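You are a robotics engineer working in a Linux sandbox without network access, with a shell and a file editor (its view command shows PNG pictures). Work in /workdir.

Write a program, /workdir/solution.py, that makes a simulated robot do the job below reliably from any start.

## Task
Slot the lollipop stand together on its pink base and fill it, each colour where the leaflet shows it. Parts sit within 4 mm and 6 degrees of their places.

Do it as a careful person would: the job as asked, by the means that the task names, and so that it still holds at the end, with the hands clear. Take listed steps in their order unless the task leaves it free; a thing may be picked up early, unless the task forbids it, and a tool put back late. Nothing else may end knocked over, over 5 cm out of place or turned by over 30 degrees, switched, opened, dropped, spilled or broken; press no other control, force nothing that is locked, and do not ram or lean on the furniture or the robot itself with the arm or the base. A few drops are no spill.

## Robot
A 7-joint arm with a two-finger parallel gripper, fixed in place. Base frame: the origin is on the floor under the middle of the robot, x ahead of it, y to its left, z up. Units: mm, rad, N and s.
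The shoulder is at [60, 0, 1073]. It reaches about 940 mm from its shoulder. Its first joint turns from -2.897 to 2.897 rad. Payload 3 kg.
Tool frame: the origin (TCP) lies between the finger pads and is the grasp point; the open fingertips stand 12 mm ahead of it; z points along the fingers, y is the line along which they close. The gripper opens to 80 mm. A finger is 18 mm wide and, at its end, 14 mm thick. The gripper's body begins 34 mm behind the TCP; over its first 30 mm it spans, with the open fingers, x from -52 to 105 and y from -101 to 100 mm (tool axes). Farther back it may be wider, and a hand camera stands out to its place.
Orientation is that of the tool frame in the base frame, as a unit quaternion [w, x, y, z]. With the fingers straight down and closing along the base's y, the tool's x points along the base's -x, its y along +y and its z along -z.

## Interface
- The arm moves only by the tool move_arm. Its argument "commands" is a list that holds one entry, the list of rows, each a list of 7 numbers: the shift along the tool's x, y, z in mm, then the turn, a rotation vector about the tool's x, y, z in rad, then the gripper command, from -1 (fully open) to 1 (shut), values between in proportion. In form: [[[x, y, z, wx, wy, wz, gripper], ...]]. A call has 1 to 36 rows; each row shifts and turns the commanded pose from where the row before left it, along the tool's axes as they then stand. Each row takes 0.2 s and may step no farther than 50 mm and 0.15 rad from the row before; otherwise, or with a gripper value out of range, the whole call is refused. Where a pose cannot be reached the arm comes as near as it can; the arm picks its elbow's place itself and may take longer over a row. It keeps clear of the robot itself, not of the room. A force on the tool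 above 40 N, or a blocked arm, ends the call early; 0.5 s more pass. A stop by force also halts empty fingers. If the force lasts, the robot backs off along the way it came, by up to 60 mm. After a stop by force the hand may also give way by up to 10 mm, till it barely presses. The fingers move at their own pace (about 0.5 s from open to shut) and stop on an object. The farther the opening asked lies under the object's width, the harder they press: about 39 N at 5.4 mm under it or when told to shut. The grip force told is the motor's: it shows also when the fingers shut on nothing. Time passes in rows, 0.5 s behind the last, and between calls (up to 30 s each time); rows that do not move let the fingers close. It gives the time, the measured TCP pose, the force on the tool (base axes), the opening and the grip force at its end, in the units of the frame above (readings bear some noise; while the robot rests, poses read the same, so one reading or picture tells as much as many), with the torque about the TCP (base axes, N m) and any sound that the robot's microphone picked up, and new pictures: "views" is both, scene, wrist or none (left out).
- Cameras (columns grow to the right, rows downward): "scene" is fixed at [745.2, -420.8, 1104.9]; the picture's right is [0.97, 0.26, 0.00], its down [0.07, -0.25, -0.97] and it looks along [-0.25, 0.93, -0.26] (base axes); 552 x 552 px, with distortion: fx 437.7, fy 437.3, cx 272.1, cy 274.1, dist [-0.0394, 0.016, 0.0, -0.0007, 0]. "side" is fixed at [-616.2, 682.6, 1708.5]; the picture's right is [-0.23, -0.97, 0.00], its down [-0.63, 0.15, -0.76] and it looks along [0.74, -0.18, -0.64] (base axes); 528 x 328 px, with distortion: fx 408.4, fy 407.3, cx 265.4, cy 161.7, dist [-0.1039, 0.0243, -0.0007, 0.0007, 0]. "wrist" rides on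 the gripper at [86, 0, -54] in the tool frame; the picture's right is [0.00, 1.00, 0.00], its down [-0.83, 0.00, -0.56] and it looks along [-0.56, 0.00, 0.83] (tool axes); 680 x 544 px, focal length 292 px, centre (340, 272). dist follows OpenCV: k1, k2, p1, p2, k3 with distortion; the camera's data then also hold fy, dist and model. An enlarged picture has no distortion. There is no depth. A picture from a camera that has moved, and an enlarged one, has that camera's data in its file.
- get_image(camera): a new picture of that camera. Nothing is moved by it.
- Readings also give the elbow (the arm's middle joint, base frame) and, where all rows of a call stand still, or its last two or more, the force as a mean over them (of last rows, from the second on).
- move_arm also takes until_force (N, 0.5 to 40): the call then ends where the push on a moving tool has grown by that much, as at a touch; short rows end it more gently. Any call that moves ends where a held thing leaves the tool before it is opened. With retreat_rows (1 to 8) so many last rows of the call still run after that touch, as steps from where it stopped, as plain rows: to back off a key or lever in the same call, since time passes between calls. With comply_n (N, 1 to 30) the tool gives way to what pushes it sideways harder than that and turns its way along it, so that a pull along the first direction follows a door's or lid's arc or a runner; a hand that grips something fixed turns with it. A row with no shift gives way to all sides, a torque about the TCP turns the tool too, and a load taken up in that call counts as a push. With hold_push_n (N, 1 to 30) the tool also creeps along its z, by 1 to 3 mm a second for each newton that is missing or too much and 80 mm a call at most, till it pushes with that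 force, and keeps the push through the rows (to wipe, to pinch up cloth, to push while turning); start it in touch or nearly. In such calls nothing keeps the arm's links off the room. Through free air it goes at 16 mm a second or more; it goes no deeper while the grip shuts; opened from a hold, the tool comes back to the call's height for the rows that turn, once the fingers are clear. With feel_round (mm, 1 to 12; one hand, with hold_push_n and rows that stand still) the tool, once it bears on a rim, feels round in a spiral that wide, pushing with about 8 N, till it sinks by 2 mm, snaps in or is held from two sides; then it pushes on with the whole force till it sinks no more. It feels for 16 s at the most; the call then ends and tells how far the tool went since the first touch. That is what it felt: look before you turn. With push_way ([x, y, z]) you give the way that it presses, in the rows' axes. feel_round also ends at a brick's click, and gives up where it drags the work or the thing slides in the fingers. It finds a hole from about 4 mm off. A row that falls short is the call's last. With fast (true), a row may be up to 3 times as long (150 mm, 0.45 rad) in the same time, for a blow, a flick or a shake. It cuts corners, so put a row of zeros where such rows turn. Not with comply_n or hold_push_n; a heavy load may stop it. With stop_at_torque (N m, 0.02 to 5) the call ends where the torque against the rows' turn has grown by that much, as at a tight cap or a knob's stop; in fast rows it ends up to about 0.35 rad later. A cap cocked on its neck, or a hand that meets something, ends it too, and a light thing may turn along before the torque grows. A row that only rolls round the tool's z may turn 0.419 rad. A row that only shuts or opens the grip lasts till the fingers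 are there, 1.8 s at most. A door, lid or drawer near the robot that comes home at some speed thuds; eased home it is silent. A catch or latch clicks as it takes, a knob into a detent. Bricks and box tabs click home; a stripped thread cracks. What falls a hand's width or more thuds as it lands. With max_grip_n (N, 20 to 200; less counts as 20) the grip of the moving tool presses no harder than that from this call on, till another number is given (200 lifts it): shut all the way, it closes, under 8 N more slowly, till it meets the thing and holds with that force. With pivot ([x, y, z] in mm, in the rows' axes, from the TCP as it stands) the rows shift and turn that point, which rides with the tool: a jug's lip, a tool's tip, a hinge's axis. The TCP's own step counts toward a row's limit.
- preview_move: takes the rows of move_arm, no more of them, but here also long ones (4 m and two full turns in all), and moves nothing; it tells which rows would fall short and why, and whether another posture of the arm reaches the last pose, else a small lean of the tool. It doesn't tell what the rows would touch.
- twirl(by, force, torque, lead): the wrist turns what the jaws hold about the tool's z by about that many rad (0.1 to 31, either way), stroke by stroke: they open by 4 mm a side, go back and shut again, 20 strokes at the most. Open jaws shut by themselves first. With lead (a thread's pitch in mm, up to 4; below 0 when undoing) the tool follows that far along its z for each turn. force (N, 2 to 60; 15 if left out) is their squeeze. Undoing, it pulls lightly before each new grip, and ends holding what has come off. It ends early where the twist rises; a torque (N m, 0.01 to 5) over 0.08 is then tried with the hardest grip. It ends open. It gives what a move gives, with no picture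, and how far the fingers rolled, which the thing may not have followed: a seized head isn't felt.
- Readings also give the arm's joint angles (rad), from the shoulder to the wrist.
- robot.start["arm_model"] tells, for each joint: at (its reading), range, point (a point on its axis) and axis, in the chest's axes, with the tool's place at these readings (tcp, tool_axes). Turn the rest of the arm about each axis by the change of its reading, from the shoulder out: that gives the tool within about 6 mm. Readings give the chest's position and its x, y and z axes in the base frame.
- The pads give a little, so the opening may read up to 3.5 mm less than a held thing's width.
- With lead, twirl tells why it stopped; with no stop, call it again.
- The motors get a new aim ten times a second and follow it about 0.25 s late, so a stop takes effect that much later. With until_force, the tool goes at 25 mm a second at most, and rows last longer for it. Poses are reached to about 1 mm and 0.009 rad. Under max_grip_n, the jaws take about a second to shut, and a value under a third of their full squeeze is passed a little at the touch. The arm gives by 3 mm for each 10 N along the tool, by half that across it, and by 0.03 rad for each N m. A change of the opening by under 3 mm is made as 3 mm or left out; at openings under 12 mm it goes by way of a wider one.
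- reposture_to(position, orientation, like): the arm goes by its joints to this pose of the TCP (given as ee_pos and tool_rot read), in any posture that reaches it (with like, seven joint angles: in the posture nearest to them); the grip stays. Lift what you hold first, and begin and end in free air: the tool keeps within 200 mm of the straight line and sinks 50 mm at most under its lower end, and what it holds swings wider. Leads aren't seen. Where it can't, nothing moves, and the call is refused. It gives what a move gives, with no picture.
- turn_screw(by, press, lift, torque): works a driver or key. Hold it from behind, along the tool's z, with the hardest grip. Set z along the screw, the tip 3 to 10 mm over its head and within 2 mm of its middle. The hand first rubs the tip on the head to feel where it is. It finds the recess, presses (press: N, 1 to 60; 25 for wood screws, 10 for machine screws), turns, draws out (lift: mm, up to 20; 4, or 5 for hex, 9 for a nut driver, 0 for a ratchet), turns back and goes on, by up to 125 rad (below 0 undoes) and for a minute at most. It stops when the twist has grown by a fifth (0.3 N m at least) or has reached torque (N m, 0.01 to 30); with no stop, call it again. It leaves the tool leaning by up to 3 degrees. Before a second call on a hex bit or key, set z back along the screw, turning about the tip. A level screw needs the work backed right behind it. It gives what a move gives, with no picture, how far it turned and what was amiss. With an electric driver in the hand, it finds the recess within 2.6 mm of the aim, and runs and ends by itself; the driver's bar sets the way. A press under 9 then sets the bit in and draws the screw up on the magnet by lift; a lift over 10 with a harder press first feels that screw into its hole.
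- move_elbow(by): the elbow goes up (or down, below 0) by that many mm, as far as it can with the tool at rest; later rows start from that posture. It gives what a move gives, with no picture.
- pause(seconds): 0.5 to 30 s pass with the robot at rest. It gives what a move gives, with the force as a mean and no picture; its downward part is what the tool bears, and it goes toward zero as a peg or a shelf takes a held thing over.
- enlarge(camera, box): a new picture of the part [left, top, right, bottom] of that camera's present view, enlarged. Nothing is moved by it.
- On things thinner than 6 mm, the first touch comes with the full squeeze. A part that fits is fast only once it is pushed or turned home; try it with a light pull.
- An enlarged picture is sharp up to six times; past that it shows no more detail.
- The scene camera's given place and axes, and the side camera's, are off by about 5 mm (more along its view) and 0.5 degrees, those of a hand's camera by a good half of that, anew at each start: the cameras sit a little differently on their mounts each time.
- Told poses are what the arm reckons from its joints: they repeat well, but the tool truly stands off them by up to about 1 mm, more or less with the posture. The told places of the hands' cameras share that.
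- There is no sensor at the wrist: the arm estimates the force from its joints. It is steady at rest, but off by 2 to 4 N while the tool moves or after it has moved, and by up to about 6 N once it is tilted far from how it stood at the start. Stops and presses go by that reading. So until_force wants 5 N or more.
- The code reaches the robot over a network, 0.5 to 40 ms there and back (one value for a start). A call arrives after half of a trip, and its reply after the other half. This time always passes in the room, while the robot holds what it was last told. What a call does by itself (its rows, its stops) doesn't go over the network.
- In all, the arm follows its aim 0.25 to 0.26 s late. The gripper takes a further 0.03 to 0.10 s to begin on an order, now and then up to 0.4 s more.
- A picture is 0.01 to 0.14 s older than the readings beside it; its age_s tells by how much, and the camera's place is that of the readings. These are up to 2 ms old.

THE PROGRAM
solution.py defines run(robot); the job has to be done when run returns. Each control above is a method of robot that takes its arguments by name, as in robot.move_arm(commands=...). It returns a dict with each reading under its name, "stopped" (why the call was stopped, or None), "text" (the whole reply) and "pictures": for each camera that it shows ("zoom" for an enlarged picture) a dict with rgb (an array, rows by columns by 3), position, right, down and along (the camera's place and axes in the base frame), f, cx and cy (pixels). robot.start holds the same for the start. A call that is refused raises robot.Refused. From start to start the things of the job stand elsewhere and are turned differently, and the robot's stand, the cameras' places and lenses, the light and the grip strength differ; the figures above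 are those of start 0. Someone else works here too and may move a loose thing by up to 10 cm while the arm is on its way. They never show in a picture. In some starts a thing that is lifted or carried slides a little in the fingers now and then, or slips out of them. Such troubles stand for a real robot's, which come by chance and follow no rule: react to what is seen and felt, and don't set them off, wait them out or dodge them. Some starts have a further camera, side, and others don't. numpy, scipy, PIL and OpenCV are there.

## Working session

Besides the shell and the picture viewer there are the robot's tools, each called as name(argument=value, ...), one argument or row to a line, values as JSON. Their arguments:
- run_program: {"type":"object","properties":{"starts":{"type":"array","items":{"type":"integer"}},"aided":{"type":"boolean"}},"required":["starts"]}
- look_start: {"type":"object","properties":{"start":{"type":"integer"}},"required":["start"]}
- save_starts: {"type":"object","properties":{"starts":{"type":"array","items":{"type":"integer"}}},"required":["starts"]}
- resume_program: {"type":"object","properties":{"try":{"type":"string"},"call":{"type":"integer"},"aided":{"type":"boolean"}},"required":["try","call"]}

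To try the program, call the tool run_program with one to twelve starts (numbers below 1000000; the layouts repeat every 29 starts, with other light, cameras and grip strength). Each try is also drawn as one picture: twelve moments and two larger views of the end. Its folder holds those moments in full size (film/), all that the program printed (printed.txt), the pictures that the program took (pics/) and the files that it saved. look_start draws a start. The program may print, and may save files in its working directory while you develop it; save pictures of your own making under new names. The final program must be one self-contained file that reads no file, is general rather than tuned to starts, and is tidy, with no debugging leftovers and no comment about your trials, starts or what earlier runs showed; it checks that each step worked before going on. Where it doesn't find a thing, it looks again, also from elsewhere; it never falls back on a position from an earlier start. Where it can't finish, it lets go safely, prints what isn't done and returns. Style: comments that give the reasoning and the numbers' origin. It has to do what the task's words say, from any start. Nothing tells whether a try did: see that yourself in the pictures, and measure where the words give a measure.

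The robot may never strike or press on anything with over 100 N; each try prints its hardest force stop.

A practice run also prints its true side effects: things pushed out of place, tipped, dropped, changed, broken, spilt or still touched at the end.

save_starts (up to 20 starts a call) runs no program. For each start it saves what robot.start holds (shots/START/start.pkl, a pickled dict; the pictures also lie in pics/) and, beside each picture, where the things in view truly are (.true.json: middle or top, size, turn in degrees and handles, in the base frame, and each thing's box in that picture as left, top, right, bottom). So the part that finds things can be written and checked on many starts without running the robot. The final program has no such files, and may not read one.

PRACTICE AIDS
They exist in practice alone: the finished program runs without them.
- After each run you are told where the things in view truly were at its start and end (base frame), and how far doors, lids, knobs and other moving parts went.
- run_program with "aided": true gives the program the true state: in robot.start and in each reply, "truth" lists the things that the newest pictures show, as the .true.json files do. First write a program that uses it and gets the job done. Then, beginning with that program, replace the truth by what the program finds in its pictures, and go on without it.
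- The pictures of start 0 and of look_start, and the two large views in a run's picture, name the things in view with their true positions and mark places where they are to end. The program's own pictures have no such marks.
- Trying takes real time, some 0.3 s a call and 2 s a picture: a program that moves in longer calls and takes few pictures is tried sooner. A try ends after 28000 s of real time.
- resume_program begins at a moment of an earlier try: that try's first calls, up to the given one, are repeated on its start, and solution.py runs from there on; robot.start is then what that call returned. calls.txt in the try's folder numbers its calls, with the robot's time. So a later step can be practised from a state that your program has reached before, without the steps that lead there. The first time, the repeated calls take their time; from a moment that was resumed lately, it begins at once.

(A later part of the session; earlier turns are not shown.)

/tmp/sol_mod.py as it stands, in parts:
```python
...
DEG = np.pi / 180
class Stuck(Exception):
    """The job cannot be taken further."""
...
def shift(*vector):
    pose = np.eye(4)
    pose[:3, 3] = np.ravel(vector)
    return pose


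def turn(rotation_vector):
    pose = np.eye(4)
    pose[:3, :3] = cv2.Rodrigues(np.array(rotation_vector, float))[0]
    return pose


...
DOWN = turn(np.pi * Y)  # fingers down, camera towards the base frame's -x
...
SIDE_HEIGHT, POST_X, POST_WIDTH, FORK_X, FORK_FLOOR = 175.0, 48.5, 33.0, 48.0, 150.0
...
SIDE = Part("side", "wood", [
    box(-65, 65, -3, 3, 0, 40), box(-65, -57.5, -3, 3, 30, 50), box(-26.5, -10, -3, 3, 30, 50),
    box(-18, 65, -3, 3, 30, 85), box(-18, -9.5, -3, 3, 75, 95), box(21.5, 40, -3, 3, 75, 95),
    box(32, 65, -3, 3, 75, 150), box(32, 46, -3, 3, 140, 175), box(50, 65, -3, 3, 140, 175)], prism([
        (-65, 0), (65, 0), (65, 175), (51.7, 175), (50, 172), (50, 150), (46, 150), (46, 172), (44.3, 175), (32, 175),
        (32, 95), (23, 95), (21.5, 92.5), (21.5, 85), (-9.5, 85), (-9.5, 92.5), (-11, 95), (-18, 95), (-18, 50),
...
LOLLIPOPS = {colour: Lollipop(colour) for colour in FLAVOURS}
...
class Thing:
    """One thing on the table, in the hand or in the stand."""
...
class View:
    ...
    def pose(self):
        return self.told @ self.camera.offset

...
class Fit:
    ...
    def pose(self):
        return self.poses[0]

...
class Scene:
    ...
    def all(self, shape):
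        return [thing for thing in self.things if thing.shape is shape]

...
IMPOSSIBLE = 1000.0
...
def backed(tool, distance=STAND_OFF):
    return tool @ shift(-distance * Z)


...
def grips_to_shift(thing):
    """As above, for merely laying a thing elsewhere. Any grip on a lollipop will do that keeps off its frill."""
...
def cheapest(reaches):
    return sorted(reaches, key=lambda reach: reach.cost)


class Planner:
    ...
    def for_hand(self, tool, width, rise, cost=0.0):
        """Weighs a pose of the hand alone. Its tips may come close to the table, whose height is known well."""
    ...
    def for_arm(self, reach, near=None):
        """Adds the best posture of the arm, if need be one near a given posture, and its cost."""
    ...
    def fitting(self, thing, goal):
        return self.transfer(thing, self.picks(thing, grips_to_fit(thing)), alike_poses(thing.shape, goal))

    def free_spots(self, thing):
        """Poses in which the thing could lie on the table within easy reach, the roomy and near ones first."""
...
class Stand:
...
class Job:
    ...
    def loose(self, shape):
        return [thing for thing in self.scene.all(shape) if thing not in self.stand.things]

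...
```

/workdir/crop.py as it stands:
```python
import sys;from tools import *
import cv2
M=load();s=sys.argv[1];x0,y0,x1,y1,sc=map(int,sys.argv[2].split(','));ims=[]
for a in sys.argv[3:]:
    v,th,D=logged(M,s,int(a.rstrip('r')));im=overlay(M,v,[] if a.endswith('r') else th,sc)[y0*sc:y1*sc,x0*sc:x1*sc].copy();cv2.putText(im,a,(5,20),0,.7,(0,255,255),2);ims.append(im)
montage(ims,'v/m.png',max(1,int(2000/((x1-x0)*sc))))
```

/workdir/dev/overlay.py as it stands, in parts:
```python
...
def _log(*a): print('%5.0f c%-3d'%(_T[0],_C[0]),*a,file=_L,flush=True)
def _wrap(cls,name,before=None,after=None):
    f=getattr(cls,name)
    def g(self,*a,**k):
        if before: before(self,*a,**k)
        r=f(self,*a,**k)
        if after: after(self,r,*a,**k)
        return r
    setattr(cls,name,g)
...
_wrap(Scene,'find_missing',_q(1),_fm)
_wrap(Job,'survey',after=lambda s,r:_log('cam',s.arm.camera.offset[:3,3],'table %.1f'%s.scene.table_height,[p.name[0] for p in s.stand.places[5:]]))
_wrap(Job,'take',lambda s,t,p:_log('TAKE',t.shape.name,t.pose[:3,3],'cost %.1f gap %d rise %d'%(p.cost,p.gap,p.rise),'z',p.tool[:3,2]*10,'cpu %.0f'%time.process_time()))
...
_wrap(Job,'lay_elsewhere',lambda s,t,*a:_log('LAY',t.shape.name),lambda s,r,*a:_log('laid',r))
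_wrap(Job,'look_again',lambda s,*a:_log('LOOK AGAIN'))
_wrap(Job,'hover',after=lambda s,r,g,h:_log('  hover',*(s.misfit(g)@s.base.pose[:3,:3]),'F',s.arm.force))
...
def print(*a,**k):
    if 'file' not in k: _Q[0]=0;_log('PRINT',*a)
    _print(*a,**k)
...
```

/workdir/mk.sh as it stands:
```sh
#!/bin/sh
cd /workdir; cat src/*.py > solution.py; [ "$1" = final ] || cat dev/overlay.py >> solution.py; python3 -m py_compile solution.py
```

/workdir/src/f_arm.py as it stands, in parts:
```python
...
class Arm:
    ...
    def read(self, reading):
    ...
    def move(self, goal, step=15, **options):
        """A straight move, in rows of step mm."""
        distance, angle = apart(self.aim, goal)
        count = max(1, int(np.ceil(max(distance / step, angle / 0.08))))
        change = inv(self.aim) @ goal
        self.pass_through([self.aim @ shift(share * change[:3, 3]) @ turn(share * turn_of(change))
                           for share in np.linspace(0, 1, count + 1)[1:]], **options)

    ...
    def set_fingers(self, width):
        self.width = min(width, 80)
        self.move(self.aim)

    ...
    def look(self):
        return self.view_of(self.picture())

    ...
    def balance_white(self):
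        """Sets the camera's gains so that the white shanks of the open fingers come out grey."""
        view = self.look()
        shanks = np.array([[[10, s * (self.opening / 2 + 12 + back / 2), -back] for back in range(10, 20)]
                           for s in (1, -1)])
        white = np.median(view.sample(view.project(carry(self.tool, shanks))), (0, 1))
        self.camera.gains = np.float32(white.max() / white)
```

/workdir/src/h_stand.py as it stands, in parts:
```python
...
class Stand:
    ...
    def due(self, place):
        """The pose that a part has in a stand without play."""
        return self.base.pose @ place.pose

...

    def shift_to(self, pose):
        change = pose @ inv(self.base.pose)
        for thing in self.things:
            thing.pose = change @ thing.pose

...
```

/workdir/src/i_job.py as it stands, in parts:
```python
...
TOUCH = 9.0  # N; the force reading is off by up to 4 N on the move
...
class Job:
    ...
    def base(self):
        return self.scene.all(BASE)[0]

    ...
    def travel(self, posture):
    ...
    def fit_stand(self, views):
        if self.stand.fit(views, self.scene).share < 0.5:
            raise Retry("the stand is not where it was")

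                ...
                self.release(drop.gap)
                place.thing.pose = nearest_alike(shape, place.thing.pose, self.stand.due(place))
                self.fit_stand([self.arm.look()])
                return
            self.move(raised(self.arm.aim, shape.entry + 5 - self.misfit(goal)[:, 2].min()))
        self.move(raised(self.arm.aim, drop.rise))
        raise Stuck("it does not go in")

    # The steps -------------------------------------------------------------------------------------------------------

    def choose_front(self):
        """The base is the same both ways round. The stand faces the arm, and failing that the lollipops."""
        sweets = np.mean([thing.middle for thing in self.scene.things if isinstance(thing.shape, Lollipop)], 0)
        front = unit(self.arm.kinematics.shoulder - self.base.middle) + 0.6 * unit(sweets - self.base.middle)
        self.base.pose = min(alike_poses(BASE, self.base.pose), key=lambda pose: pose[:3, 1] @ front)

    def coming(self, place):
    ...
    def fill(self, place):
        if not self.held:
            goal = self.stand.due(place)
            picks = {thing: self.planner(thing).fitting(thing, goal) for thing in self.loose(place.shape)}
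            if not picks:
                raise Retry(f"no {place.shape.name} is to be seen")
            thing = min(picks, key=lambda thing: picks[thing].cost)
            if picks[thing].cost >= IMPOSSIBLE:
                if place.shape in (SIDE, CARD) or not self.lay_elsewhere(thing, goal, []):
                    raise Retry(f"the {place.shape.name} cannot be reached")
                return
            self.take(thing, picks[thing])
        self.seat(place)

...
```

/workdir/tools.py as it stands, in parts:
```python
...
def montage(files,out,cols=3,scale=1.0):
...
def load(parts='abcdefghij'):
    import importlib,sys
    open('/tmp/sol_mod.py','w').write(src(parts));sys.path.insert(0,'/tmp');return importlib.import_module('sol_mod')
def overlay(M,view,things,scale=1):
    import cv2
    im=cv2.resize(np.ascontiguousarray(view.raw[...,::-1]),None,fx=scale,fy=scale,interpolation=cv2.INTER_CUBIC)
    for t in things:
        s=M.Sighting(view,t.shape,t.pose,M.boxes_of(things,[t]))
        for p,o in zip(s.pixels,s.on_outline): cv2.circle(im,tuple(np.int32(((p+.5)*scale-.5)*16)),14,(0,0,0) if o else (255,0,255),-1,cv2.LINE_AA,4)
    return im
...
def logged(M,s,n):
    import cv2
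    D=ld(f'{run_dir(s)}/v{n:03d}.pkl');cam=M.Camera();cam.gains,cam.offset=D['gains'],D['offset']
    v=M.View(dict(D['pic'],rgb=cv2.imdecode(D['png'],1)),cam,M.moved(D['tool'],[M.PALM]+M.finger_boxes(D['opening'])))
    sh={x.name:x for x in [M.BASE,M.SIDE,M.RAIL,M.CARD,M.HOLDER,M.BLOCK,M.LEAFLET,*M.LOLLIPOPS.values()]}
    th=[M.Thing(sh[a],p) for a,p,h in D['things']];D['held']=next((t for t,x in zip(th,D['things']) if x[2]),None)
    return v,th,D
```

View /workdir/start0/pics/000_scene.png

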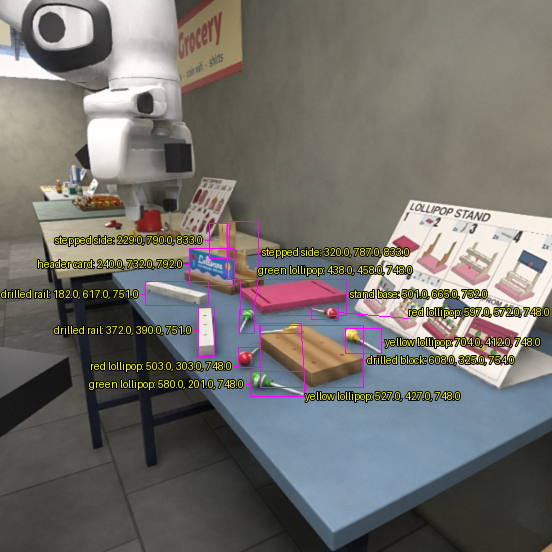

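```bash
cd /workdir && grep -n -B1 -A22 "TAKE side" runs/021_start18/log.txt | head -60 | cut -c1-200; grep -A22 "TAKE side" runs/021_start1/log.txt | grep -E "hover|lower|misfit|RELEASE|stand|held" | cut -c1-200
```

```text
9-   71 c38  laid True
10:   71 c38  TAKE side [578.9 665.3 746.9] cost 1.4 gap 47 rise 40 z [ 2.1  0.1 -9.8] cpu 23
11-   82 c45      fit side 1 v [13] sup 0.95 col 1.00 n 447 d [-0.3 -0.2 -0.4] [ 0.  -0.1 -0.1] err [-0.4  0.1  1. ] 0
12-   84 c47      fit side 1 v [14] sup 0.95 col 1.00 n 446 d [ 0.3  0.1 -0.1] [ 0. -0.  0.] err [-0.2  0.2  1. ] 0
13-   89 c51      held side v 15 sup 0.93 first 0.93/1 slid [ 0.5  0.6 -0.3] [-0.2 -0.1  0. ] err [0.3 0.3 0.9] 0 op 32.4
14-   89 c51  SEAT left side
15-   97 c57      held side v 16 sup 0.98 first 0.98/1 slid [-0.1 -0.4 -0.1] [ 0.  0. -0.] err [0.1 0.1 0.6] 0 op 32.4
16-   97 c57      stand v [16] share 1.00 n 101 d [ 0.4 -0.2 -0.9]
17-   97 c57    misfit [-1.1  1.  41. ] [-0.9  1.  41.4]
18-   98 c59      held side v 17 sup 1.00 first 1.00/1 slid [-0.1 -0.1 -0. ] [ 0.  0. -0.] err [0.6 0.2 0.2] 0 op 32.4
19-   98 c59      stand v [17] share 1.00 n 70 d [ 0.4 -0.2 -1.1]
20-   98 c59    misfit [-0.   0.3 18.8] [-0.   0.3 19.3]
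21-   98 c59    hover [-0.   0.3 18.8] [-0.   0.3 19.3] F [-2.1  0.6 -0.2]
22-  102 c60    lower [-0.3 -0.8  1.1] [-0.2 -0.8  0.8] F [ 1.5 -3.4  5.8]
23-  102 c61      held side v 18 sup 0.97 first 0.97/1 slid [ 0.1 -0.1  0.1] [ 0.1  0.1 -0.1] err [ 0.2 -0.   0.9] 0 op 32.4
24-  102 c61      stand v [18] share 1.00 n 76 d [ 0.9 -0.4 -1.1]
25-  102 c61    misfit [-0.3 -0.2  0.8] [-0.3 -0.2  0.9]
26-  103 c62  RELEASE [-2.4 -0.1  0.8]
27-  106 c65      stand v [19] share 1.00 n 527 d [ 0.7 -0.4 -1.1] l[ 4.3 -0.2  0.8]t4
28:  106 c65  TAKE side [624.9 586.2 746.8] cost 3.5 gap 47 rise 50 z [ 4.   0.  -9.1] cpu 24
29-  116 c72      fit side 1 v [20] sup 0.84 col 0.97 n 426 d [ 0.1 -0.5 -0.2] [ 0.4 -0.1  0.4] err [ 0.3 -0.   1. ] 0
30-  118 c74      fit side 1 v [21] sup 0.92 col 0.98 n 443 d [ 0.2 -0.1 -0.3] [-0.  -0.1 -0.1] err [ 0.4 -0.1  0.7] 0
31-  124 c78      held side v 22 sup 0.96 first 0.96/1 slid [-0.2  0.2  0. ] [-0.   0.1  0.1] err [ 0.1 -0.1 -0.2] 0 op 32.4
32-  124 c78  SEAT right side
33-  132 c83      held side v 23 sup 0.99 first 0.99/1 slid [-0.1  0.2 -0.4] [-0.  0.  0.] err [-0.4  0.3  0.1] 0 op 32.4
34-  132 c83      stand v [23] share 0.92 n 237 d [ 0.2 -0.8 -0.7] l[ 4.7 -0.2  0.8]t4
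35-  132 c83    misfit [-0.5  0.1 40. ] [-0.5  0.1 39.6]
36-  134 c85      held side v 24 sup 0.99 first 0.99/1 slid [-0.  -0.6  0. ] [ 0.  -0.1 -0. ] err [ 0.2 -0.3  0.3] 0 op 32.4
37-  134 c85      stand v [24] share 0.95 n 165 d [ 0.1 -0.6 -1.2] l[ 4.5 -0.   0.8]t4
38-  134 c85    misfit [-1.2  0.4 19.8] [-0.9  0.4 19.4]
39-  137 c88    hover [-0.8 -0.1 18. ] [-0.5 -0.1 17.6] F [-1.4  0.4 -1.2]
40-  139 c89    lower [0.2 0.4 1.5] [0.3 0.4 1.2] F [ 1.5 -1.9  4.2]
41-  139 c90      held side v 25 sup 0.98 first 0.98/1 slid [0.2 0.1 0.2] [-0.1  0.  -0. ] err [-0.1 -0.3  0.1] 0 op 32.4
42-  139 c90      stand v [25] share 1.00 n 179 d [ 0.6 -0.4 -0.5] l[4.5 0.  0.8]t4
43-  139 c90    misfit [0.2 0.1 1. ] [-0.1  0.1  0.5]
44-  140 c91  RELEASE [-1.4 -1.8  0.9]
45-  144 c94      stand v [26] share 0.98 n 816 d [ 0.4 -0.7 -0.8] l[ 4.6 -0.   0.8]t4 r[-0.1  0.2  0.8]t0
46-  144 c94  TAKE rail [423.5 390.2 740.5] cost 0.7 gap 44 rise 40 z [  0.   0. -10.] cpu 26
47-  149 c98      fit rail 1 v [27] sup 1.00 col 0.93 n 241 d [-0.3 -0.7 -0. ] [ 0.1 -0.1 -0. ] err [0.1 0.6 0.4] 0
48-  152 c100     fit rail 1 v [28] sup 0.97 col 0.82 n 224 d [-0.2 -0.1  0.1] [0.1 0.  0. ] err [-0.1  0.5  0.5] 0
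49-  156 c104     held rail v 29 sup 0.97 first 0.97/1 slid [-0.1 -1.4 -0. ] [ 0.1 -0.  -0.2] err [-0.   0.2  0.3] 0 op 29.6
50-  156 c104 SEAT front rail
  107 c58      held side v 16 sup 0.94 first 0.94/1 slid [ 0.4 -0.5 -0.5] [-0.  -0.2 -0.1] err [ 0.8 -0.1 -0.3] 0 op 32.5
  114 c63      held side v 17 sup 0.92 first 0.92/1 slid [-0.2  0.4  0.1] [ 0.  -0.1  0. ] err [ 0.3 -0.5 -0.6] 0 op 32.5
  114 c63      stand v [17] share 1.00 n 114 d [-1.7 -1.6 -0.4]
  114 c63    misfit [ 1.1  2.4 39.1] [ 1.2  2.4 39.8]
  115 c65      held side v 18 sup 0.94 first 0.94/1 slid [-0.1 -0.1  0.1] [-0.   0.1  0. ] err [ 0.  -0.3 -0.2] 0 op 32.5
  115 c65      stand v [18] share 1.00 n 79 d [-1.5 -1.6 -0.3]
  115 c65    misfit [ 0.   1.5 18.6] [ 0.3  1.5 19.3]
  116 c66    hover [-0.7  0.2 17.9] [-0.5  0.2 18.6] F [1.  0.9 1.6]
  119 c67    lower [-0.8 -0.5  0.7] [-0.6 -0.5  0.7] F [1.2 1.1 3.1]
  119 c68      held side v 19 sup 0.99 first 0.99/1 slid [ 0.3 -0.1  0.4] [-0.   0.1 -0. ] err [ 0.7 -0.1  0.2] 0 op 32.5
  119 c68      stand v [19] share 1.00 n 85 d [-1.1 -1.7 -0.5]
  119 c68    misfit [-0.6 -0.4  0.5] [-0.5 -0.4  0.4]
  120 c69  RELEASE [ 0.2  0.  -0.1]
  124 c72      stand v [20] share 0.99 n 533 d [-1.  -1.6 -0.7] l[3.5 0.  1.2]t3
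  141 c84      held side v 23 sup 0.96 first 0.40/38 slid [-2.4 -0.5 14. ] [ 0.1 -0.   0.1] err [ 0.6  0.4 -0.2] 0 op 32.5
  154 c90      held side v 24 sup 0.97 first 0.97/1 slid [-0.3  0.2 -0.1] [ 0.1 -0.   0.1] err [ 1.  -0.1 -0. ] 0 op 32.5
  154 c90      stand v [24] share 0.92 n 336 d [-1.4 -0.9 -0.6] l[4.3 0.1 1.2]t3
  154 c90    misfit [ 1.3 -0.2 39.8] [ 0.7 -0.2 40.6]
  155 c92      held side v 25 sup 0.98 first 0.98/1 slid [0.1 0.3 0.2] [ 0. -0. -0.] err [ 0.4 -0.7  0.2] 0 op 32.5
  155 c92      stand v [25] share 0.97 n 301 d [-1.4 -1.3 -0.8] l[4.3 0.1 1.2]t3
  155 c92    misfit [ 1.2  0.8 18.2] [ 0.6  0.8 19.1]
  156 c93    hover [ 0.1  0.4 18.2] [-0.4  0.4 19.1] F [ 0.5 -0.3  1.2]
  159 c94    lower [-0.2 -0.7  0.8] [-0.6 -0.7  0.5] F [ 1.5 -0.9  4.7]
  159 c95      held side v 26 sup 0.99 first 0.99/1 slid [0.1 0.2 0.2] [0.  0.1 0. ] err [-0.1 -0.4  0. ] 0 op 32.5
  159 c95      stand v [26] share 0.99 n 209 d [-1.4 -1.5 -1.1] l[4.6 0.3 1.1]t3
  159 c95    misfit [ 0.2 -0.6  0.8] [-0.2 -0.6  0.7]
  161 c96  RELEASE [-0.6 -0.4  0.3]
  164 c99      stand v [27] share 0.94 n 823 d [-0.9 -1.  -1. ] l[4.3 0.2 1.2]t3 r[-0.1 -0.3  1.5]t0
  178 c109     held rail v 30 sup 0.89 first 0.89/1 slid [-0.3  0.1  0.1] [-0.3  0.   0.1] err [ 0.2  0.2 -0.3] 1 op 29.8
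```

```bash
cd /workdir && python3 - <<'E'
import re
def sub(f,a,b):
    s=open(f).read();assert a in s,(f,a);open(f,'w').write(s.replace(a,b,1))
sub('src/f_arm.py','''        shanks = np.array([[[10, s * (self.opening / 2 + 12 + back / 2), -back] for back in range(10, 20)]
                           for s in (1, -1)])
''','''        shanks = np.array([[[10, s * (self.opening / 2 + out + back / 3), -back] for back in range(16, 30, 2)]
                           for s in (1, -1) for out in (8, 10, 12)])
''')
sub('src/h_stand.py','''    def shift_to(self, pose):''','''    def leaning(self):
        """The places of sides that lean by over a degree. From 2.4 degrees on they no longer right themselves."""
        return [place for place in self.places if place.shape is SIDE and place.thing
                and abs(place.thing.pose[:3, 2] @ self.base.pose[:3, 0]) > 1.2 * DEG]

    def shift_to(self, pose):''')
sub('src/i_job.py','''    # The steps ---''','''    def straighten(self, place):
        """Stands a side up between the fingers. They stop 2 mm short of it, since letting go of a grip tips it."""
        post, planner = self.stand.due(place) @ shift(POST_X, 0, SIDE_HEIGHT - 8), self.planner()
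        reach = cheapest(planner.for_arm(planner.for_hand(post @ turn(angle * Z) @ DOWN @ turn(lean * DEG * Y), 30, 0,
                                                          (lean / 30) ** 2), self.arm.posture)
                         for angle in (0, np.pi) for lean in range(-48, 49, 12))[0]
        if reach.cost >= IMPOSSIBLE:
            raise Stuck(f"the {place.name} leans and cannot be reached")
        self.arm.set_fingers(reach.gap)
        self.travel(reach.empty)
        self.move(reach.tool, step=5, until_force=TOUCH)
        self.arm.set_fingers(10)
        self.arm.robot.pause(seconds=1)
        self.arm.set_fingers(reach.gap)
        self.move(backed(reach.tool))
        self.fit_stand([self.arm.look()])

    # The steps ---''')
sub('src/i_job.py','''        if not self.held:
            goal = self.stand.due(place)
''','''        if not self.held:
            for side in self.stand.leaning():
                self.straighten(side)
            goal = self.stand.due(place)
''')
s=open('dev/overlay.py').read()
s=s.replace("_wrap(Job,'look_again'","_wrap(Job,'straighten',lambda s,p:_log('STRAIGHTEN',p.name))\n_wrap(Job,'look_again'")
s=s.replace("_log('cam',","_log('gains',s.arm.camera.gains*10,'cam',")
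open('dev/overlay.py','w').write(s)
E
./mk.sh
```

```text
(no output)
```

run_program(
  starts=[18,1,3],
  aided=true,
)

```text
start 18: the program ran to its end; ended at 439 s after 299 calls; force stops 0; side effects: lolly red is still touched; picture: runs/022_start18/film.png
truly, at the start (base frame, mm): stand base middle [561.0, 358.0, 752.0], turned 90.0 degrees; stepped side middle [579.0, 665.0, 833.0], turned -89.0 degrees; stepped side middle [625.0, 586.0, 833.0], turned 91.0 degrees; drilled rail middle [424.0, 629.0, 751.0], turned 86.0 degrees; drilled rail middle [423.0, 389.0, 751.0], turned -87.0 degrees; header card middle [536.0, 623.0, 792.0], turned -89.0 degrees; red lollipop middle [724.0, -67.0, 748.0], turned 140.0 degrees; yellow lollipop middle [748.0, 201.0, 748.0], turned 30.0 degrees; green lollipop middle [430.0, 2.0, 748.0], turned 5.0 degrees; green lollipop middle [396.0, 224.0, 748.0], turned -33.0 degrees; red lollipop middle [468.0, 97.0, 748.0], turned -177.0 degrees; yellow lollipop middle [491.0, 209.0, 748.0], turned -64.0 degrees; drilled block middle [560.0, 100.0, 754.0], turned -90.0 degrees; panel holder middle [580.0, 625.0, 753.0], turned -89.0 degrees
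truly, at the end (base frame, mm): stand base middle [561.0, 358.0, 752.0], turned 90.0 degrees; stepped side middle [561.0, 451.0, 837.0], turned 0.0 degrees; stepped side middle [562.0, 267.0, 837.0], turned 0.0 degrees; drilled rail middle [568.0, 359.0, 841.0], turned 90.0 degrees; drilled rail middle [520.0, 359.0, 796.0], turned -89.0 degrees; header card middle [610.0, 360.0, 934.0], turned -90.0 degrees; red lollipop middle [570.0, 362.0, 881.0], turned 84.0 degrees; yellow lollipop middle [741.0, 213.0, 749.0], turned -14.0 degrees; green lollipop middle [430.0, 2.0, 748.0], turned 5.0 degrees; green lollipop middle [564.0, 411.0, 881.0], turned 134.0 degrees; red lollipop middle [518.0, 414.0, 896.0], turned 66.0 degrees; yellow lollipop middle [570.0, 306.0, 881.0], turned 109.0 degrees; panel holder middle [580.0, 625.0, 753.0], turned -89.0 degrees; drilled block middle [560.0, 100.0, 754.0], turned -90.0 degrees
Not finished: it does not go in
t 438.7 calls 299 pics 82 cpu 44

start 1: the program ran to its end; ended at 562 s after 358 calls; force stops 0; side effects: none; picture: runs/022_start1/film.png
truly, at the start (base frame, mm): stand base middle [284.0, 536.0, 752.0], turned -48.0 degrees; stepped side middle [91.0, 779.0, 833.0], turned -11.0 degrees; stepped side middle [178.0, 808.0, 833.0], turned 169.0 degrees; drilled rail middle [-17.0, 590.0, 751.0], turned 132.0 degrees; drilled rail middle [272.0, 247.0, 751.0], turned -58.0 degrees; header card middle [122.0, 729.0, 792.0], turned -11.0 degrees; red lollipop middle [612.0, 357.0, 748.0], turned 59.0 degrees; yellow lollipop middle [77.0, 490.0, 748.0], turned 35.0 degrees; green lollipop middle [497.0, 340.0, 748.0], turned -172.0 degrees; green lollipop middle [213.0, 435.0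, 748.0], turned -132.0 degrees; red lollipop middle [505.0, 452.0, 748.0], turned 58.0 degrees; yellow lollipop middle [445.0, 149.0, 748.0], turned -84.0 degrees; drilled block middle [396.0, 325.0, 754.0], turned -45.0 degrees
truly, at the end (base frame, mm): stand base middle [284.0, 536.0, 752.0], turned -48.0 degrees; stepped side middle [222.0, 605.0, 837.0], turned 42.0 degrees; stepped side middle [346.0, 469.0, 837.0], turned 42.0 degrees; drilled rail middle [253.0, 508.0, 796.0], turned 132.0 degrees; drilled rail middle [289.0, 541.0, 841.0], turned 132.0 degrees; header card middle [320.0, 569.0, 934.0], turned -48.0 degrees; red lollipop middle [292.0, 541.0, 881.0], turned 135.0 degrees; yellow lollipop middle [324.0, 498.0, 881.0], turned -113.0 degrees; green lollipop middle [497.0, 340.0, 748.0], turned -172.0 degrees; green lollipop middle [252.0, 578.0, 881.0], turned 119.0 degrees; red lollipop middle [384.0, 607.0, 749.0], turned -168.0 degrees; yellow lollipop middle [445.0, 149.0, 748.0], turned -84.0 degrees; folded yellow t-shirt middle [858.0, -238.0, 771.0], turned -44.0 degrees
Trying again: the rail has slipped out
Trying again: the red lollipop has slipped out
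Trying again: the red lollipop cannot be reached
Trying again: the red lollipop cannot be reached
Trying again: the red lollipop cannot be reached
Not finished: a step kept failing
t 562.3 calls 358 pics 89 cpu 55

start 3: the program ran to its end; ended at 668 s after 428 calls; force stops 0; side effects: none; picture: runs/022_start3/film.png
truly, at the start (base frame, mm): stand base middle [578.0, 456.0, 752.0], turned -44.0 degrees; stepped side middle [333.0, 643.0, 833.0], turned -13.0 degrees; stepped side middle [421.0, 668.0, 833.0], turned 167.0 degrees; drilled rail middle [221.0, 539.0, 751.0], turned 130.0 degrees; drilled rail middle [502.0, 335.0, 751.0], turned -41.0 degrees; header card middle [362.0, 591.0, 792.0], turned -13.0 degrees; red lollipop middle [671.0, 142.0, 748.0], turned 43.0 degrees; yellow lollipop middle [485.0, 247.0, 749.0], turned 17.0 degrees; green lollipop middle [867.0, 148.0, 748.0], turned 134.0 degrees; green lollipop middle [847.0, 233.0, 748.0], turned 173.0 degrees; red lollipop middle [588.0, 157.0, 748.0], turned 41.0 degrees; yellow lollipop middle [729.0, 370.0, 748.0], turned -74.0 degrees; panel holder middle [372.0, 634.0, 753.0], turned -13.0 degrees
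truly, at the end (base frame, mm): stand base middle [578.0, 456.0, 752.0], turned -44.0 degrees; stepped side middle [512.0, 520.0, 837.0], turned 46.0 degrees; stepped side middle [645.0, 393.0, 837.0], turned 46.0 degrees; drilled rail middle [583.0, 461.0, 841.0], turned 136.0 degrees; drilled rail middle [549.0, 427.0, 796.0], turned -44.0 degrees; header card middle [612.0, 491.0, 934.0], turned 136.0 degrees; red lollipop middle [586.0, 459.0, 881.0], turned 108.0 degrees; yellow lollipop middle [623.0, 418.0, 881.0], turned -80.0 degrees; green lollipop middle [538.0, 500.0, 881.0], turned 138.0 degrees; green lollipop middle [847.0, 233.0, 748.0], turned 173.0 degrees; red lollipop middle [510.0, 465.0, 836.0], turned 90.0 degrees; yellow lollipop middle [548.0, 430.0, 836.0], turned 154.0 degrees
Trying again: the yellow lollipop is not where it was
Trying again: the green lollipop cannot be reached
Trying again: the green lollipop cannot be reached
Trying again: the green lollipop cannot be reached
Trying again: the green lollipop cannot be reached
Not finished: a step kept failing
t 668.2 calls 428 pics 108 cpu 77
```

```bash
cd /workdir && grep -h -A4 STRAIGHT runs/022*/log.txt | cut -c1-170; grep -h gains runs/022*/log.txt; tail -32 runs/022_start18/log.txt | grep -v "stand v" | cut -c1-170
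```

```text
   29 c24  gains [10.2 10.  10.6] cam [-1.   1.1 -0.3] table 739.7 ['g', 'r', 'y', 'r', 'y', 'g']
   30 c24  gains [10.  10.3 11.2] cam [-0.9 -0.4  1.1] table 740.6 ['g', 'r', 'y', 'r', 'y', 'g']
   32 c25  gains [10.  10.6 11.7] cam [ 0.6 -2.6  2.7] table 741.5 ['g', 'r', 'y', 'r', 'y', 'g']
  420 c282     held red lo v 76 sup 0.94 first 0.94/1 slid [ 0.   0.3 -0.1] [-0.  0.  0.] err [-1.3  0.2  0.8] 7 op 25.4
  420 c282   misfit [-0.4 -0.7  3.1]
  422 c284     held red lo v 77 sup 0.92 first 0.92/1 slid [ 0.2 -0.   0.3] [ 0.1 -0.  -0. ] err [-0.6 -0.1  0.1] 7 op 25.4
  422 c284   misfit [-0.4 -1.1 22.5]
  423 c285   hover [-0.2 -0.  22.3] F [-2.4 -2.1 -0.1]
  426 c286    ! move_arm stopped in row 13: TOUCH {} [-1.3, -2.0, 3.9] 25.4
  426 c286   lower [-0.1  1.1  2.8] F [ 2.  -1.3  3.9]
  426 c287     held red lo v 78 sup 1.00 first 1.00/1 slid [-0.3  0.1 -0.2] [-0.2  0.1  0.1] err [-0.3  0.2  0.8] 6 op 25.4
  426 c287   misfit [-0.4  0.6  3. ]
  428 c289     held red lo v 79 sup 0.91 first 0.91/1 slid [ 0.4 -0.   0.2] [-0.1  0.9 -0.4] err [-1.1  0.7  0.3] 6 op 25.4
  428 c289   misfit [-0.1 -0.7 22.7]
  429 c290   hover [ 0.2  0.4 21.3] F [-1.6 -1.9  0.6]
  432 c291    ! move_arm stopped in row 13: TOUCH {} [-1.9, -0.9, 2.4] 25.4
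  432 c291   lower [-1.1 -1.2  2.9] F [ 0.9 -1.9  2.4]
  432 c292     held red lo v 80 sup 0.94 first 0.94/1 slid [-0.1 -0.3 -0.2] [-0.1  0.   0.1] err [-1.   0.6  0.8] 6 op 25.4
  432 c292   misfit [-0.8 -1.   3. ]
  433 c294     held red lo v 81 sup 0.91 first 0.91/1 slid [-0.1  0.1  0. ] [ 0.   0.1 -0.1] err [-1.2  0.2  0.1] 6 op 25.4
  433 c294   misfit [-0.4 -1.1 22.5]
  434 c295   hover [-0.3 -0.2 22.5] F [-2.  -1.3 -0.7]
  436 c296    ! move_arm stopped in row 5: TOUCH {} [-3.3, -0.8, 2.4] 25.4
  436 c296   lower [-0.1  1.9 18.9] F [ 0.8 -3.3  2.4]
  436 c297     held red lo v 82 sup 0.92 first 0.92/1 slid [ 0.1  0.  -0. ] [-0.1  0.2 -0.1] err [-1.5 -0.1  0.4] 6 op 25.4
  436 c297   misfit [-0.1  1.5 18.6]
  439 c299 PRINT Not finished: it does not go in
  439 c299 PRINT t 438.7 calls 299 pics 82 cpu 44
```

```bash
cd /workdir && grep -A22 "TAKE red" runs/022_start18/log.txt | tail -23 | grep -v "stand v" | cut -c1-170; grep -h -B3 "RELEASE" runs/022_start3/log.txt | grep -E "held (red|gre|yel)" | cut -c1-150;  grep -h -B3 "RELEASE" runs/022_start1*/log.txt | grep -E "held (red|gre|yel)" | cut -c1-150
```

```text
  373 c252 TAKE red lollipop [465.5 129.4 753.5] cost 2.1 gap 40 rise 40 z [ 3.4 -4.8 -8.1] cpu 38
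  385 c258     fit red lo 1 v [69] sup 0.77 col 0.96 n 58 d [-0.1 -0.2  1.2] [ 0.3  0.  -0.1] err [0.2 0.9 2.1] 81
  387 c260     fit red lo 1 v [70] sup 0.94 col 0.86 n 58 d [ 0.  -0.3 -0.4] [0.1 0.  0.1] err [0.2 0.5 1.8] 81
  392 c264     held red lo v 71 sup 0.75 first 0.02/38 slid [-4.9  1.9  8.1] [  2.2   7.  -10.4] err [-0.8  0.9 -4.6] 82 op 25.4
  392 c264 SEAT red lollipop in the front rail
  400 c268    repost [-8.5 -0.4  8.9 -0.2 -1.7  1.4  0.8] [14.3  2.4 -6.6 22.5 -9.6  8.5  7.9]
  408 c273     held red lo v 72 sup 0.80 first 0.80/1 slid [-0.   0.1  0. ] [-0.1 -0.1  0.2] err [ 4.5 -0.2  0.8] 7 op 25.4
  408 c273   misfit [-0.  -1.5 40.7]
  409 c275     held red lo v 73 sup 0.85 first 0.67/38 slid [ 7.7 -0.5 -5.9] [ 1.9 -6.3  2.5] err [-0.5 -0.3  0.5] 7 op 25.4
  409 c275   misfit [ 0.5  0.7 22.9]
  412 c276   hover [-0.4 -0.2 22. ] F [-1.8 -1.7  0.7]
  415 c277    ! move_arm stopped in row 14: TOUCH {} [-1.2, -2.8, 3.4] 25.4
  415 c277   lower [-0.1 -0.8  3. ] F [ 2.8 -1.2  3.4]
  415 c278     held red lo v 74 sup 0.91 first 0.91/1 slid [-0.2  0.4 -0.4] [-0.1 -0.   0.1] err [-1.1 -0.   0.8] 7 op 25.4
  415 c278   misfit [-0.3 -0.7  3. ]
  417 c280     held red lo v 75 sup 0.92 first 0.92/1 slid [ 0.  -0.3  0.1] [-0.  0. -0.] err [-0.4  0.6  0.8] 7 op 25.4
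  417 c280   misfit [-0.2 -1.  22.1]
  417 c280   hover [-0.1 -0.1 22.1] F [-2.  -1.1  0.2]
  420 c281    ! move_arm stopped in row 14: TOUCH {} [-4.1, -1.3, 3.9] 25.4
   70 c34      held red lo v 12 sup 0.90 first 0.90/1 slid [ 0.5 -0.2 -1.1] [ 0.   0.9 -0.7] err [ 0.5 -0.8  0.5] 82 op 2.9
  102 c54      held yellow v 15 sup 0.96 first 0.96/1 slid [-0.1 -0.9 -0.3] [ 0.5  0.4 -0.6] err [ 1.2 -1.1  1.9] 81 op 25.9
  135 c74      held green  v 18 sup 0.94 first 0.94/1 slid [ 0.5  1.  -1.5] [-0.9 -1.3  0.7] err [-0.4 -1.9  1.5] 83 op 25.9
  366 c236     held green  v 59 sup 0.88 first 0.88/1 slid [-0.3 -0.2  0.1] [-0.1  0.1  0.1] err [ 0.  -1.   1.8] 0 op 25.3
  406 c264     held red lo v 66 sup 0.89 first 0.89/1 slid [-0.2 -0.   0.4] [-0.  -0.1  0. ] err [ 1.3 -2.2  2. ] 0 op 25.2
  478 c310     held yellow v 79 sup 1.00 first 1.00/1 slid [ 0.1 -0.2  0. ] [-0.  0.  0.] err [ 0.7 -1.9  1.9] 1 op 25.6
  518 c339     held red lo v 86 sup 1.00 first 1.00/1 slid [ 0.2 -0.1  0.2] [-0.  0.  0.] err [-1.2 -0.4  1.8] 0 op 25.3
  566 c374     held yellow v 95 sup 0.90 first 0.90/1 slid [-0.1 -0.1 -0.2] [-0.  0. -0.] err [ 1.  -2.2  2. ] 1 op 25.9
   66 c34      held green  v 13 sup 0.78 first 0.78/1 slid [0.3 0.2 0. ] [-0.2 -0.6  0.3] err [-1.   0.3 -0.4] 81 op 25.5
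  356 c228     held green  v 59 sup 0.89 first 0.89/1 slid [-0.1  0.2  0.2] [-0.1 -0.   0.1] err [-1.3 -1.2  0.1] 0 op 25.5
  415 c262     held red lo v 66 sup 0.83 first 0.83/1 slid [0.  0.  0.2] [-0.1  0.   0.1] err [-0.3 -1.  -0. ] 1 op 26.2
  453 c289     held yellow v 73 sup 0.86 first 0.86/1 slid [-0.2 -0.  -0.1] [ 0.1  0.  -0.1] err [-0.4 -1.7  0.2] 0 op 26.0
   62 c33      held yellow v 12 sup 0.96 first 0.01/38 slid [-1.4 -0.8  0. ] [ 1.7  0.1 -0.9] err [-0.6  0.5 -1. ] 82 op 25.7
  272 c185     held green  v 53 sup 0.91 first 0.91/1 slid [-0.1  0.9  0.1] [ 0.  0. -0.] err [-0.7 -0.3  0.8] 0 op 25.4
  324 c220     held red lo v 60 sup 1.00 first 1.00/1 slid [-0.   0.1  0.4] [ 0.   0.1 -0. ] err [-0.6  0.7  0.8] 0 op 25.4
  368 c248     held yellow v 67 sup 1.00 first 1.00/1 slid [-0.3  0.2 -0.1] [ 0.1  0.1 -0.1] err [-0.5  0.3  0.9] 1 op 25.7
```

```bash
cd /workdir && python3 crop.py 18 220,170,460,430,2 70 71 72 73
```

```text
(no output)
```

View /workdir/v/m.png

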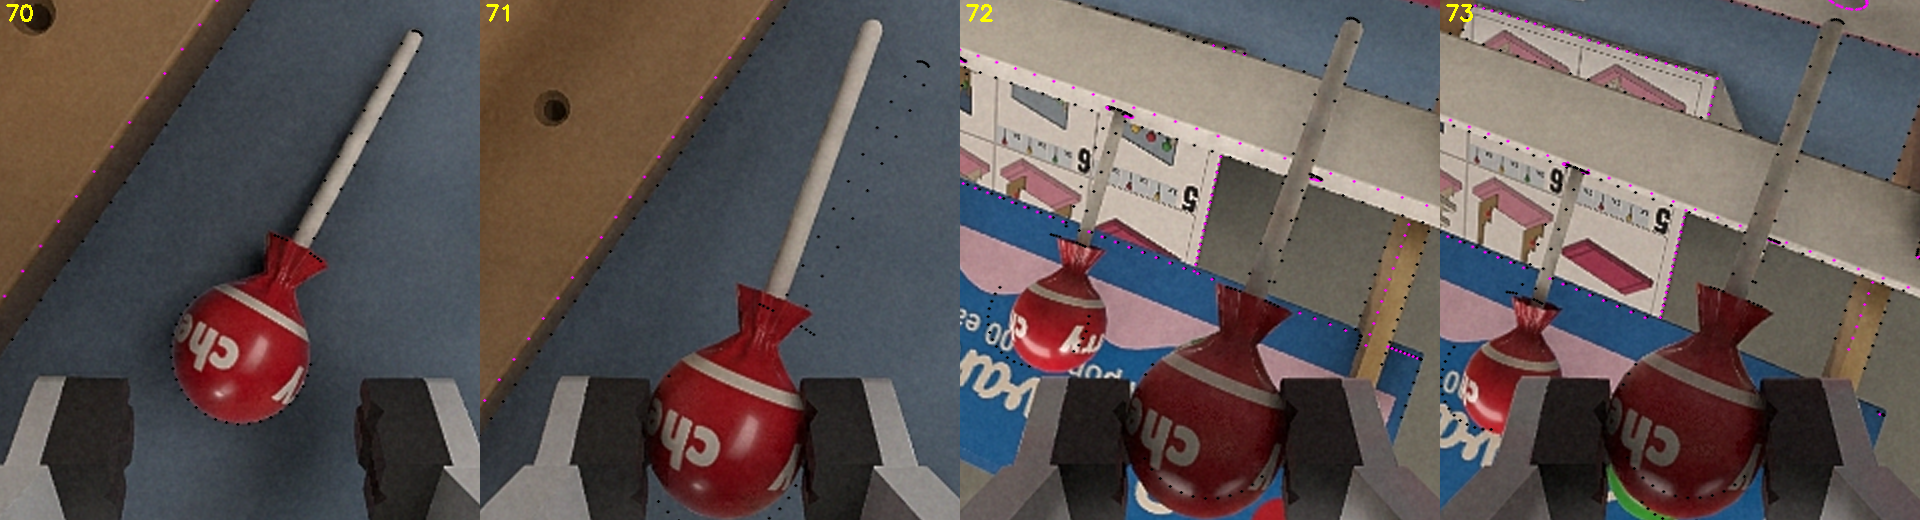

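```bash
cd /workdir && python3 - <<'E'
from tools import *
import cv2
M=load()
ims=[]
for s,n in ((3,108),(3,107),(1,89)):
    v,th,D=logged(M,s,n);ims.append(overlay(M,v,th))
montage(ims,'v/m.png',3)
E
grep -E "LAY|laid|PRINT|TAKE" runs/022_start3/log.txt | cut -c1-150
```

```text
   32 c25  LAY green lollipop
   32 c25  laid False
   32 c25  LAY red lollipop
   32 c25  TAKE red lollipop [694.9 117.5 754.7] cost 7.9 gap 11 rise 40 z [ -0.   0. -10.] cpu 27
   90 c45  laid True
   90 c45  LAY yellow lollipop
   90 c45  TAKE yellow lollipop [700.8 358.8 756.1] cost 3.9 gap 40 rise 40 z [-2.1 -0.1 -9.8] cpu 29
  113 c61  laid True
  113 c61  LAY green lollipop
  113 c61  TAKE green lollipop [891.7 167.1 754.9] cost 4.6 gap 40 rise 40 z [ 3.6  1.8 -9.1] cpu 30
  148 c81  laid True
  148 c81  TAKE side [335.4 642.3 747.1] cost 1.0 gap 47 rise 40 z [  0.  -0. -10.] cpu 31
  183 c107 TAKE side [423.  667.2 746.9] cost 1.2 gap 47 rise 50 z [  0.   -0.1 -10. ] cpu 32
  217 c132 TAKE rail [504.1 333.7 741.4] cost 0.8 gap 44 rise 40 z [  0.   0. -10.] cpu 33
  250 c157 TAKE rail [222.9 538.6 741.3] cost 1.2 gap 44 rise 40 z [-1.3  1.6 -9.8] cpu 35
  287 c183 TAKE card [364.6 590.7 746.9] cost 1.0 gap 17 rise 40 z [  0.   0. -10.] cpu 36
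  330 c213 TAKE green lollipop [797.6 -64.9 756.5] cost 1.5 gap 40 rise 40 z [ 0.4  5.9 -8.1] cpu 39
  371 c240 TAKE red lollipop [705.8  57.5 757.4] cost 1.4 gap 40 rise 40 z [ 4.2 -4.1 -8.1] cpu 41
  411 c268 TAKE yellow lollipop [495.7 215.3 755.9] cost 0.7 gap 40 rise 40 z [-1.7  5.6 -8.1] cpu 43
  422 c275 PRINT Trying again: the yellow lollipop is not where it was
  435 c284 TAKE yellow lollipop [469.6 211.3 757.3] cost 0.7 gap 40 rise 40 z [ 0.   5.9 -8.1] cpu 47
  483 c314 TAKE red lollipop [611.1 132.  755.7] cost 1.6 gap 40 rise 40 z [-4.   4.3 -8.1] cpu 49
  523 c343 TAKE yellow lollipop [797.   63.5 755.9] cost 2.4 gap 40 rise 40 z [ 5.8 -1.2 -8.1] cpu 52
  571 c378 LAY green lollipop
  571 c378 laid False
  571 c378 PRINT Trying again: the green lollipop cannot be reached
  595 c391 LAY green lollipop
  595 c391 laid False
  595 c391 PRINT Trying again: the green lollipop cannot be reached
  618 c403 LAY green lollipop
  618 c403 laid False
  618 c403 PRINT Trying again: the green lollipop cannot be reached
  644 c415 LAY green lollipop
  644 c415 laid False
  644 c415 PRINT Trying again: the green lollipop cannot be reached
  668 c428 PRINT Not finished: a step kept failing
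  668 c428 PRINT t 668.2 calls 428 pics 108 cpu 77
```

View /workdir/v/m.png

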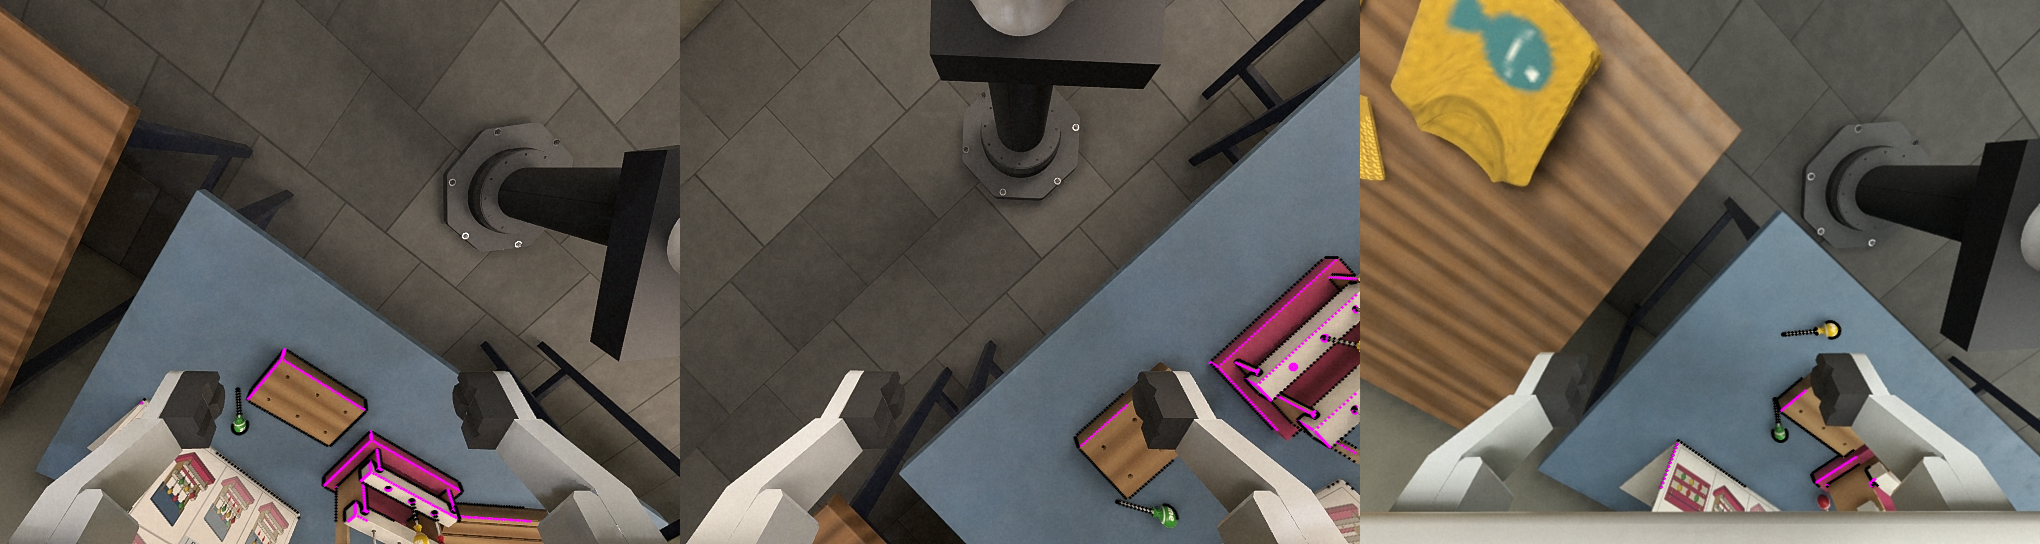

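```bash
cd /workdir && cat >> tools.py <<'E'
def job_from(M,s,n):
    v,th,D=logged(M,s,n)
    class R: start=globals()['start'](0);Refused=Exception
    j=M.Job(R);j.scene.things=th;j.scene.table_height=D['h'];j.scene.table_outline=D['outline']
    j.arm.posture=D['posture'];j.arm.tool=j.arm.aim=D['tool'];j.arm.camera=v.camera;j.arm.opening=D['opening']
    j.stand=M.Stand(j.base,(['green','red','yellow'],['red','yellow','green']))
    for p in j.stand.places:
        for t in j.scene.all(p.shape):
            if M.norm(t.middle-M.Thing(p.shape,j.stand.due(p)).middle)<10 and t is not D['held']: p.thing=t
    if D['held']: j.held=D['held'];j.hold=M.inv(D['tool'])@j.held.pose
    return j,v,D
E
cat > /tmp/t.py <<'E'
import sys;sys.path.insert(0,'/workdir')
from tools import *
np.set_printoptions(precision=2,suppress=True,linewidth=200)
M=load()
for s,n,c in ((3,108,'green'),(1,89,'red')):
    j,v,D=job_from(M,s,n)
    t=j.loose(M.LOLLIPOPS[c])[0];print(t.pose[:3,3],t.pose[:3,2])
    now=j.planner(t)
    P=now.picks(t,M.grips_to_shift(t));print(sum(p.cost<1000 for p in P))
    picks=M.cheapest(now.for_arm(p) for p in P)[:12]
    for p in picks[:5]: print(p.cost,p.tool[:3,2] if p.tool is not None else None,p.width)
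    goal=j.stand.due([p for p in j.stand.places if not p.thing and p.shape is t.shape][0])
    sp=now.free_spots(t)[:60]
    print([(round(now.fitting(M.Thing(t.shape,x),goal).cost,1)) for x in sp[::3]],sp[0][:3,3],sp[59][:3,3])
E
python3 /tmp/t.py
```

```text
[853.3  262.05 754.25] [0.16 0.98 0.12]
64
4.669337833981256 [ 0.17  0.37 -0.91] 26.0
5.179521055263498 [ 0.26  0.32 -0.91] 26.0
10.070640637316405 [ 0.06  0.4  -0.91] 3.8
10.187955803633159 [ 0.06  0.4  -0.91] 3.8
1000.0 None 0.0
[1000.0, np.float64(2.3), np.float64(1.4), np.float64(1.3), np.float64(1.3), np.float64(1.4), np.float64(1.9), np.float64(1.8), np.float64(0.9), np.float64(1.1), np.float64(2.6), np.float64(3.1), np.float64(1.3), np.float64(1.1), np.float64(1.1), np.float64(0.7), 1000.0, np.float64(1.5), np.float64(1.2), np.float64(1.6)] [797.08  64.5  755.08] [454.41 331.04 755.08]
[395.8  575.46 752.39] [ 0.31 -0.94  0.16]
3
1000.0 None 0.0
1000.0 None 0.0
1000.0 None 0.0
1000.0 None 0.0
1000.0 None 0.0
[1000.0, 1000.0, 1000.0, 1000.0, np.float64(3.3), 1000.0, 1000.0, np.float64(4.8), np.float64(1.4), np.float64(2.5), np.float64(2.5), np.float64(2.1), np.float64(2.1), np.float64(2.5), np.float64(2.0), np.float64(1.4), np.float64(1.6), np.float64(1.5), 1000.0, np.float64(1.2)] [407.4  601.89 753.31] [158.25 367.05 753.31]
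```

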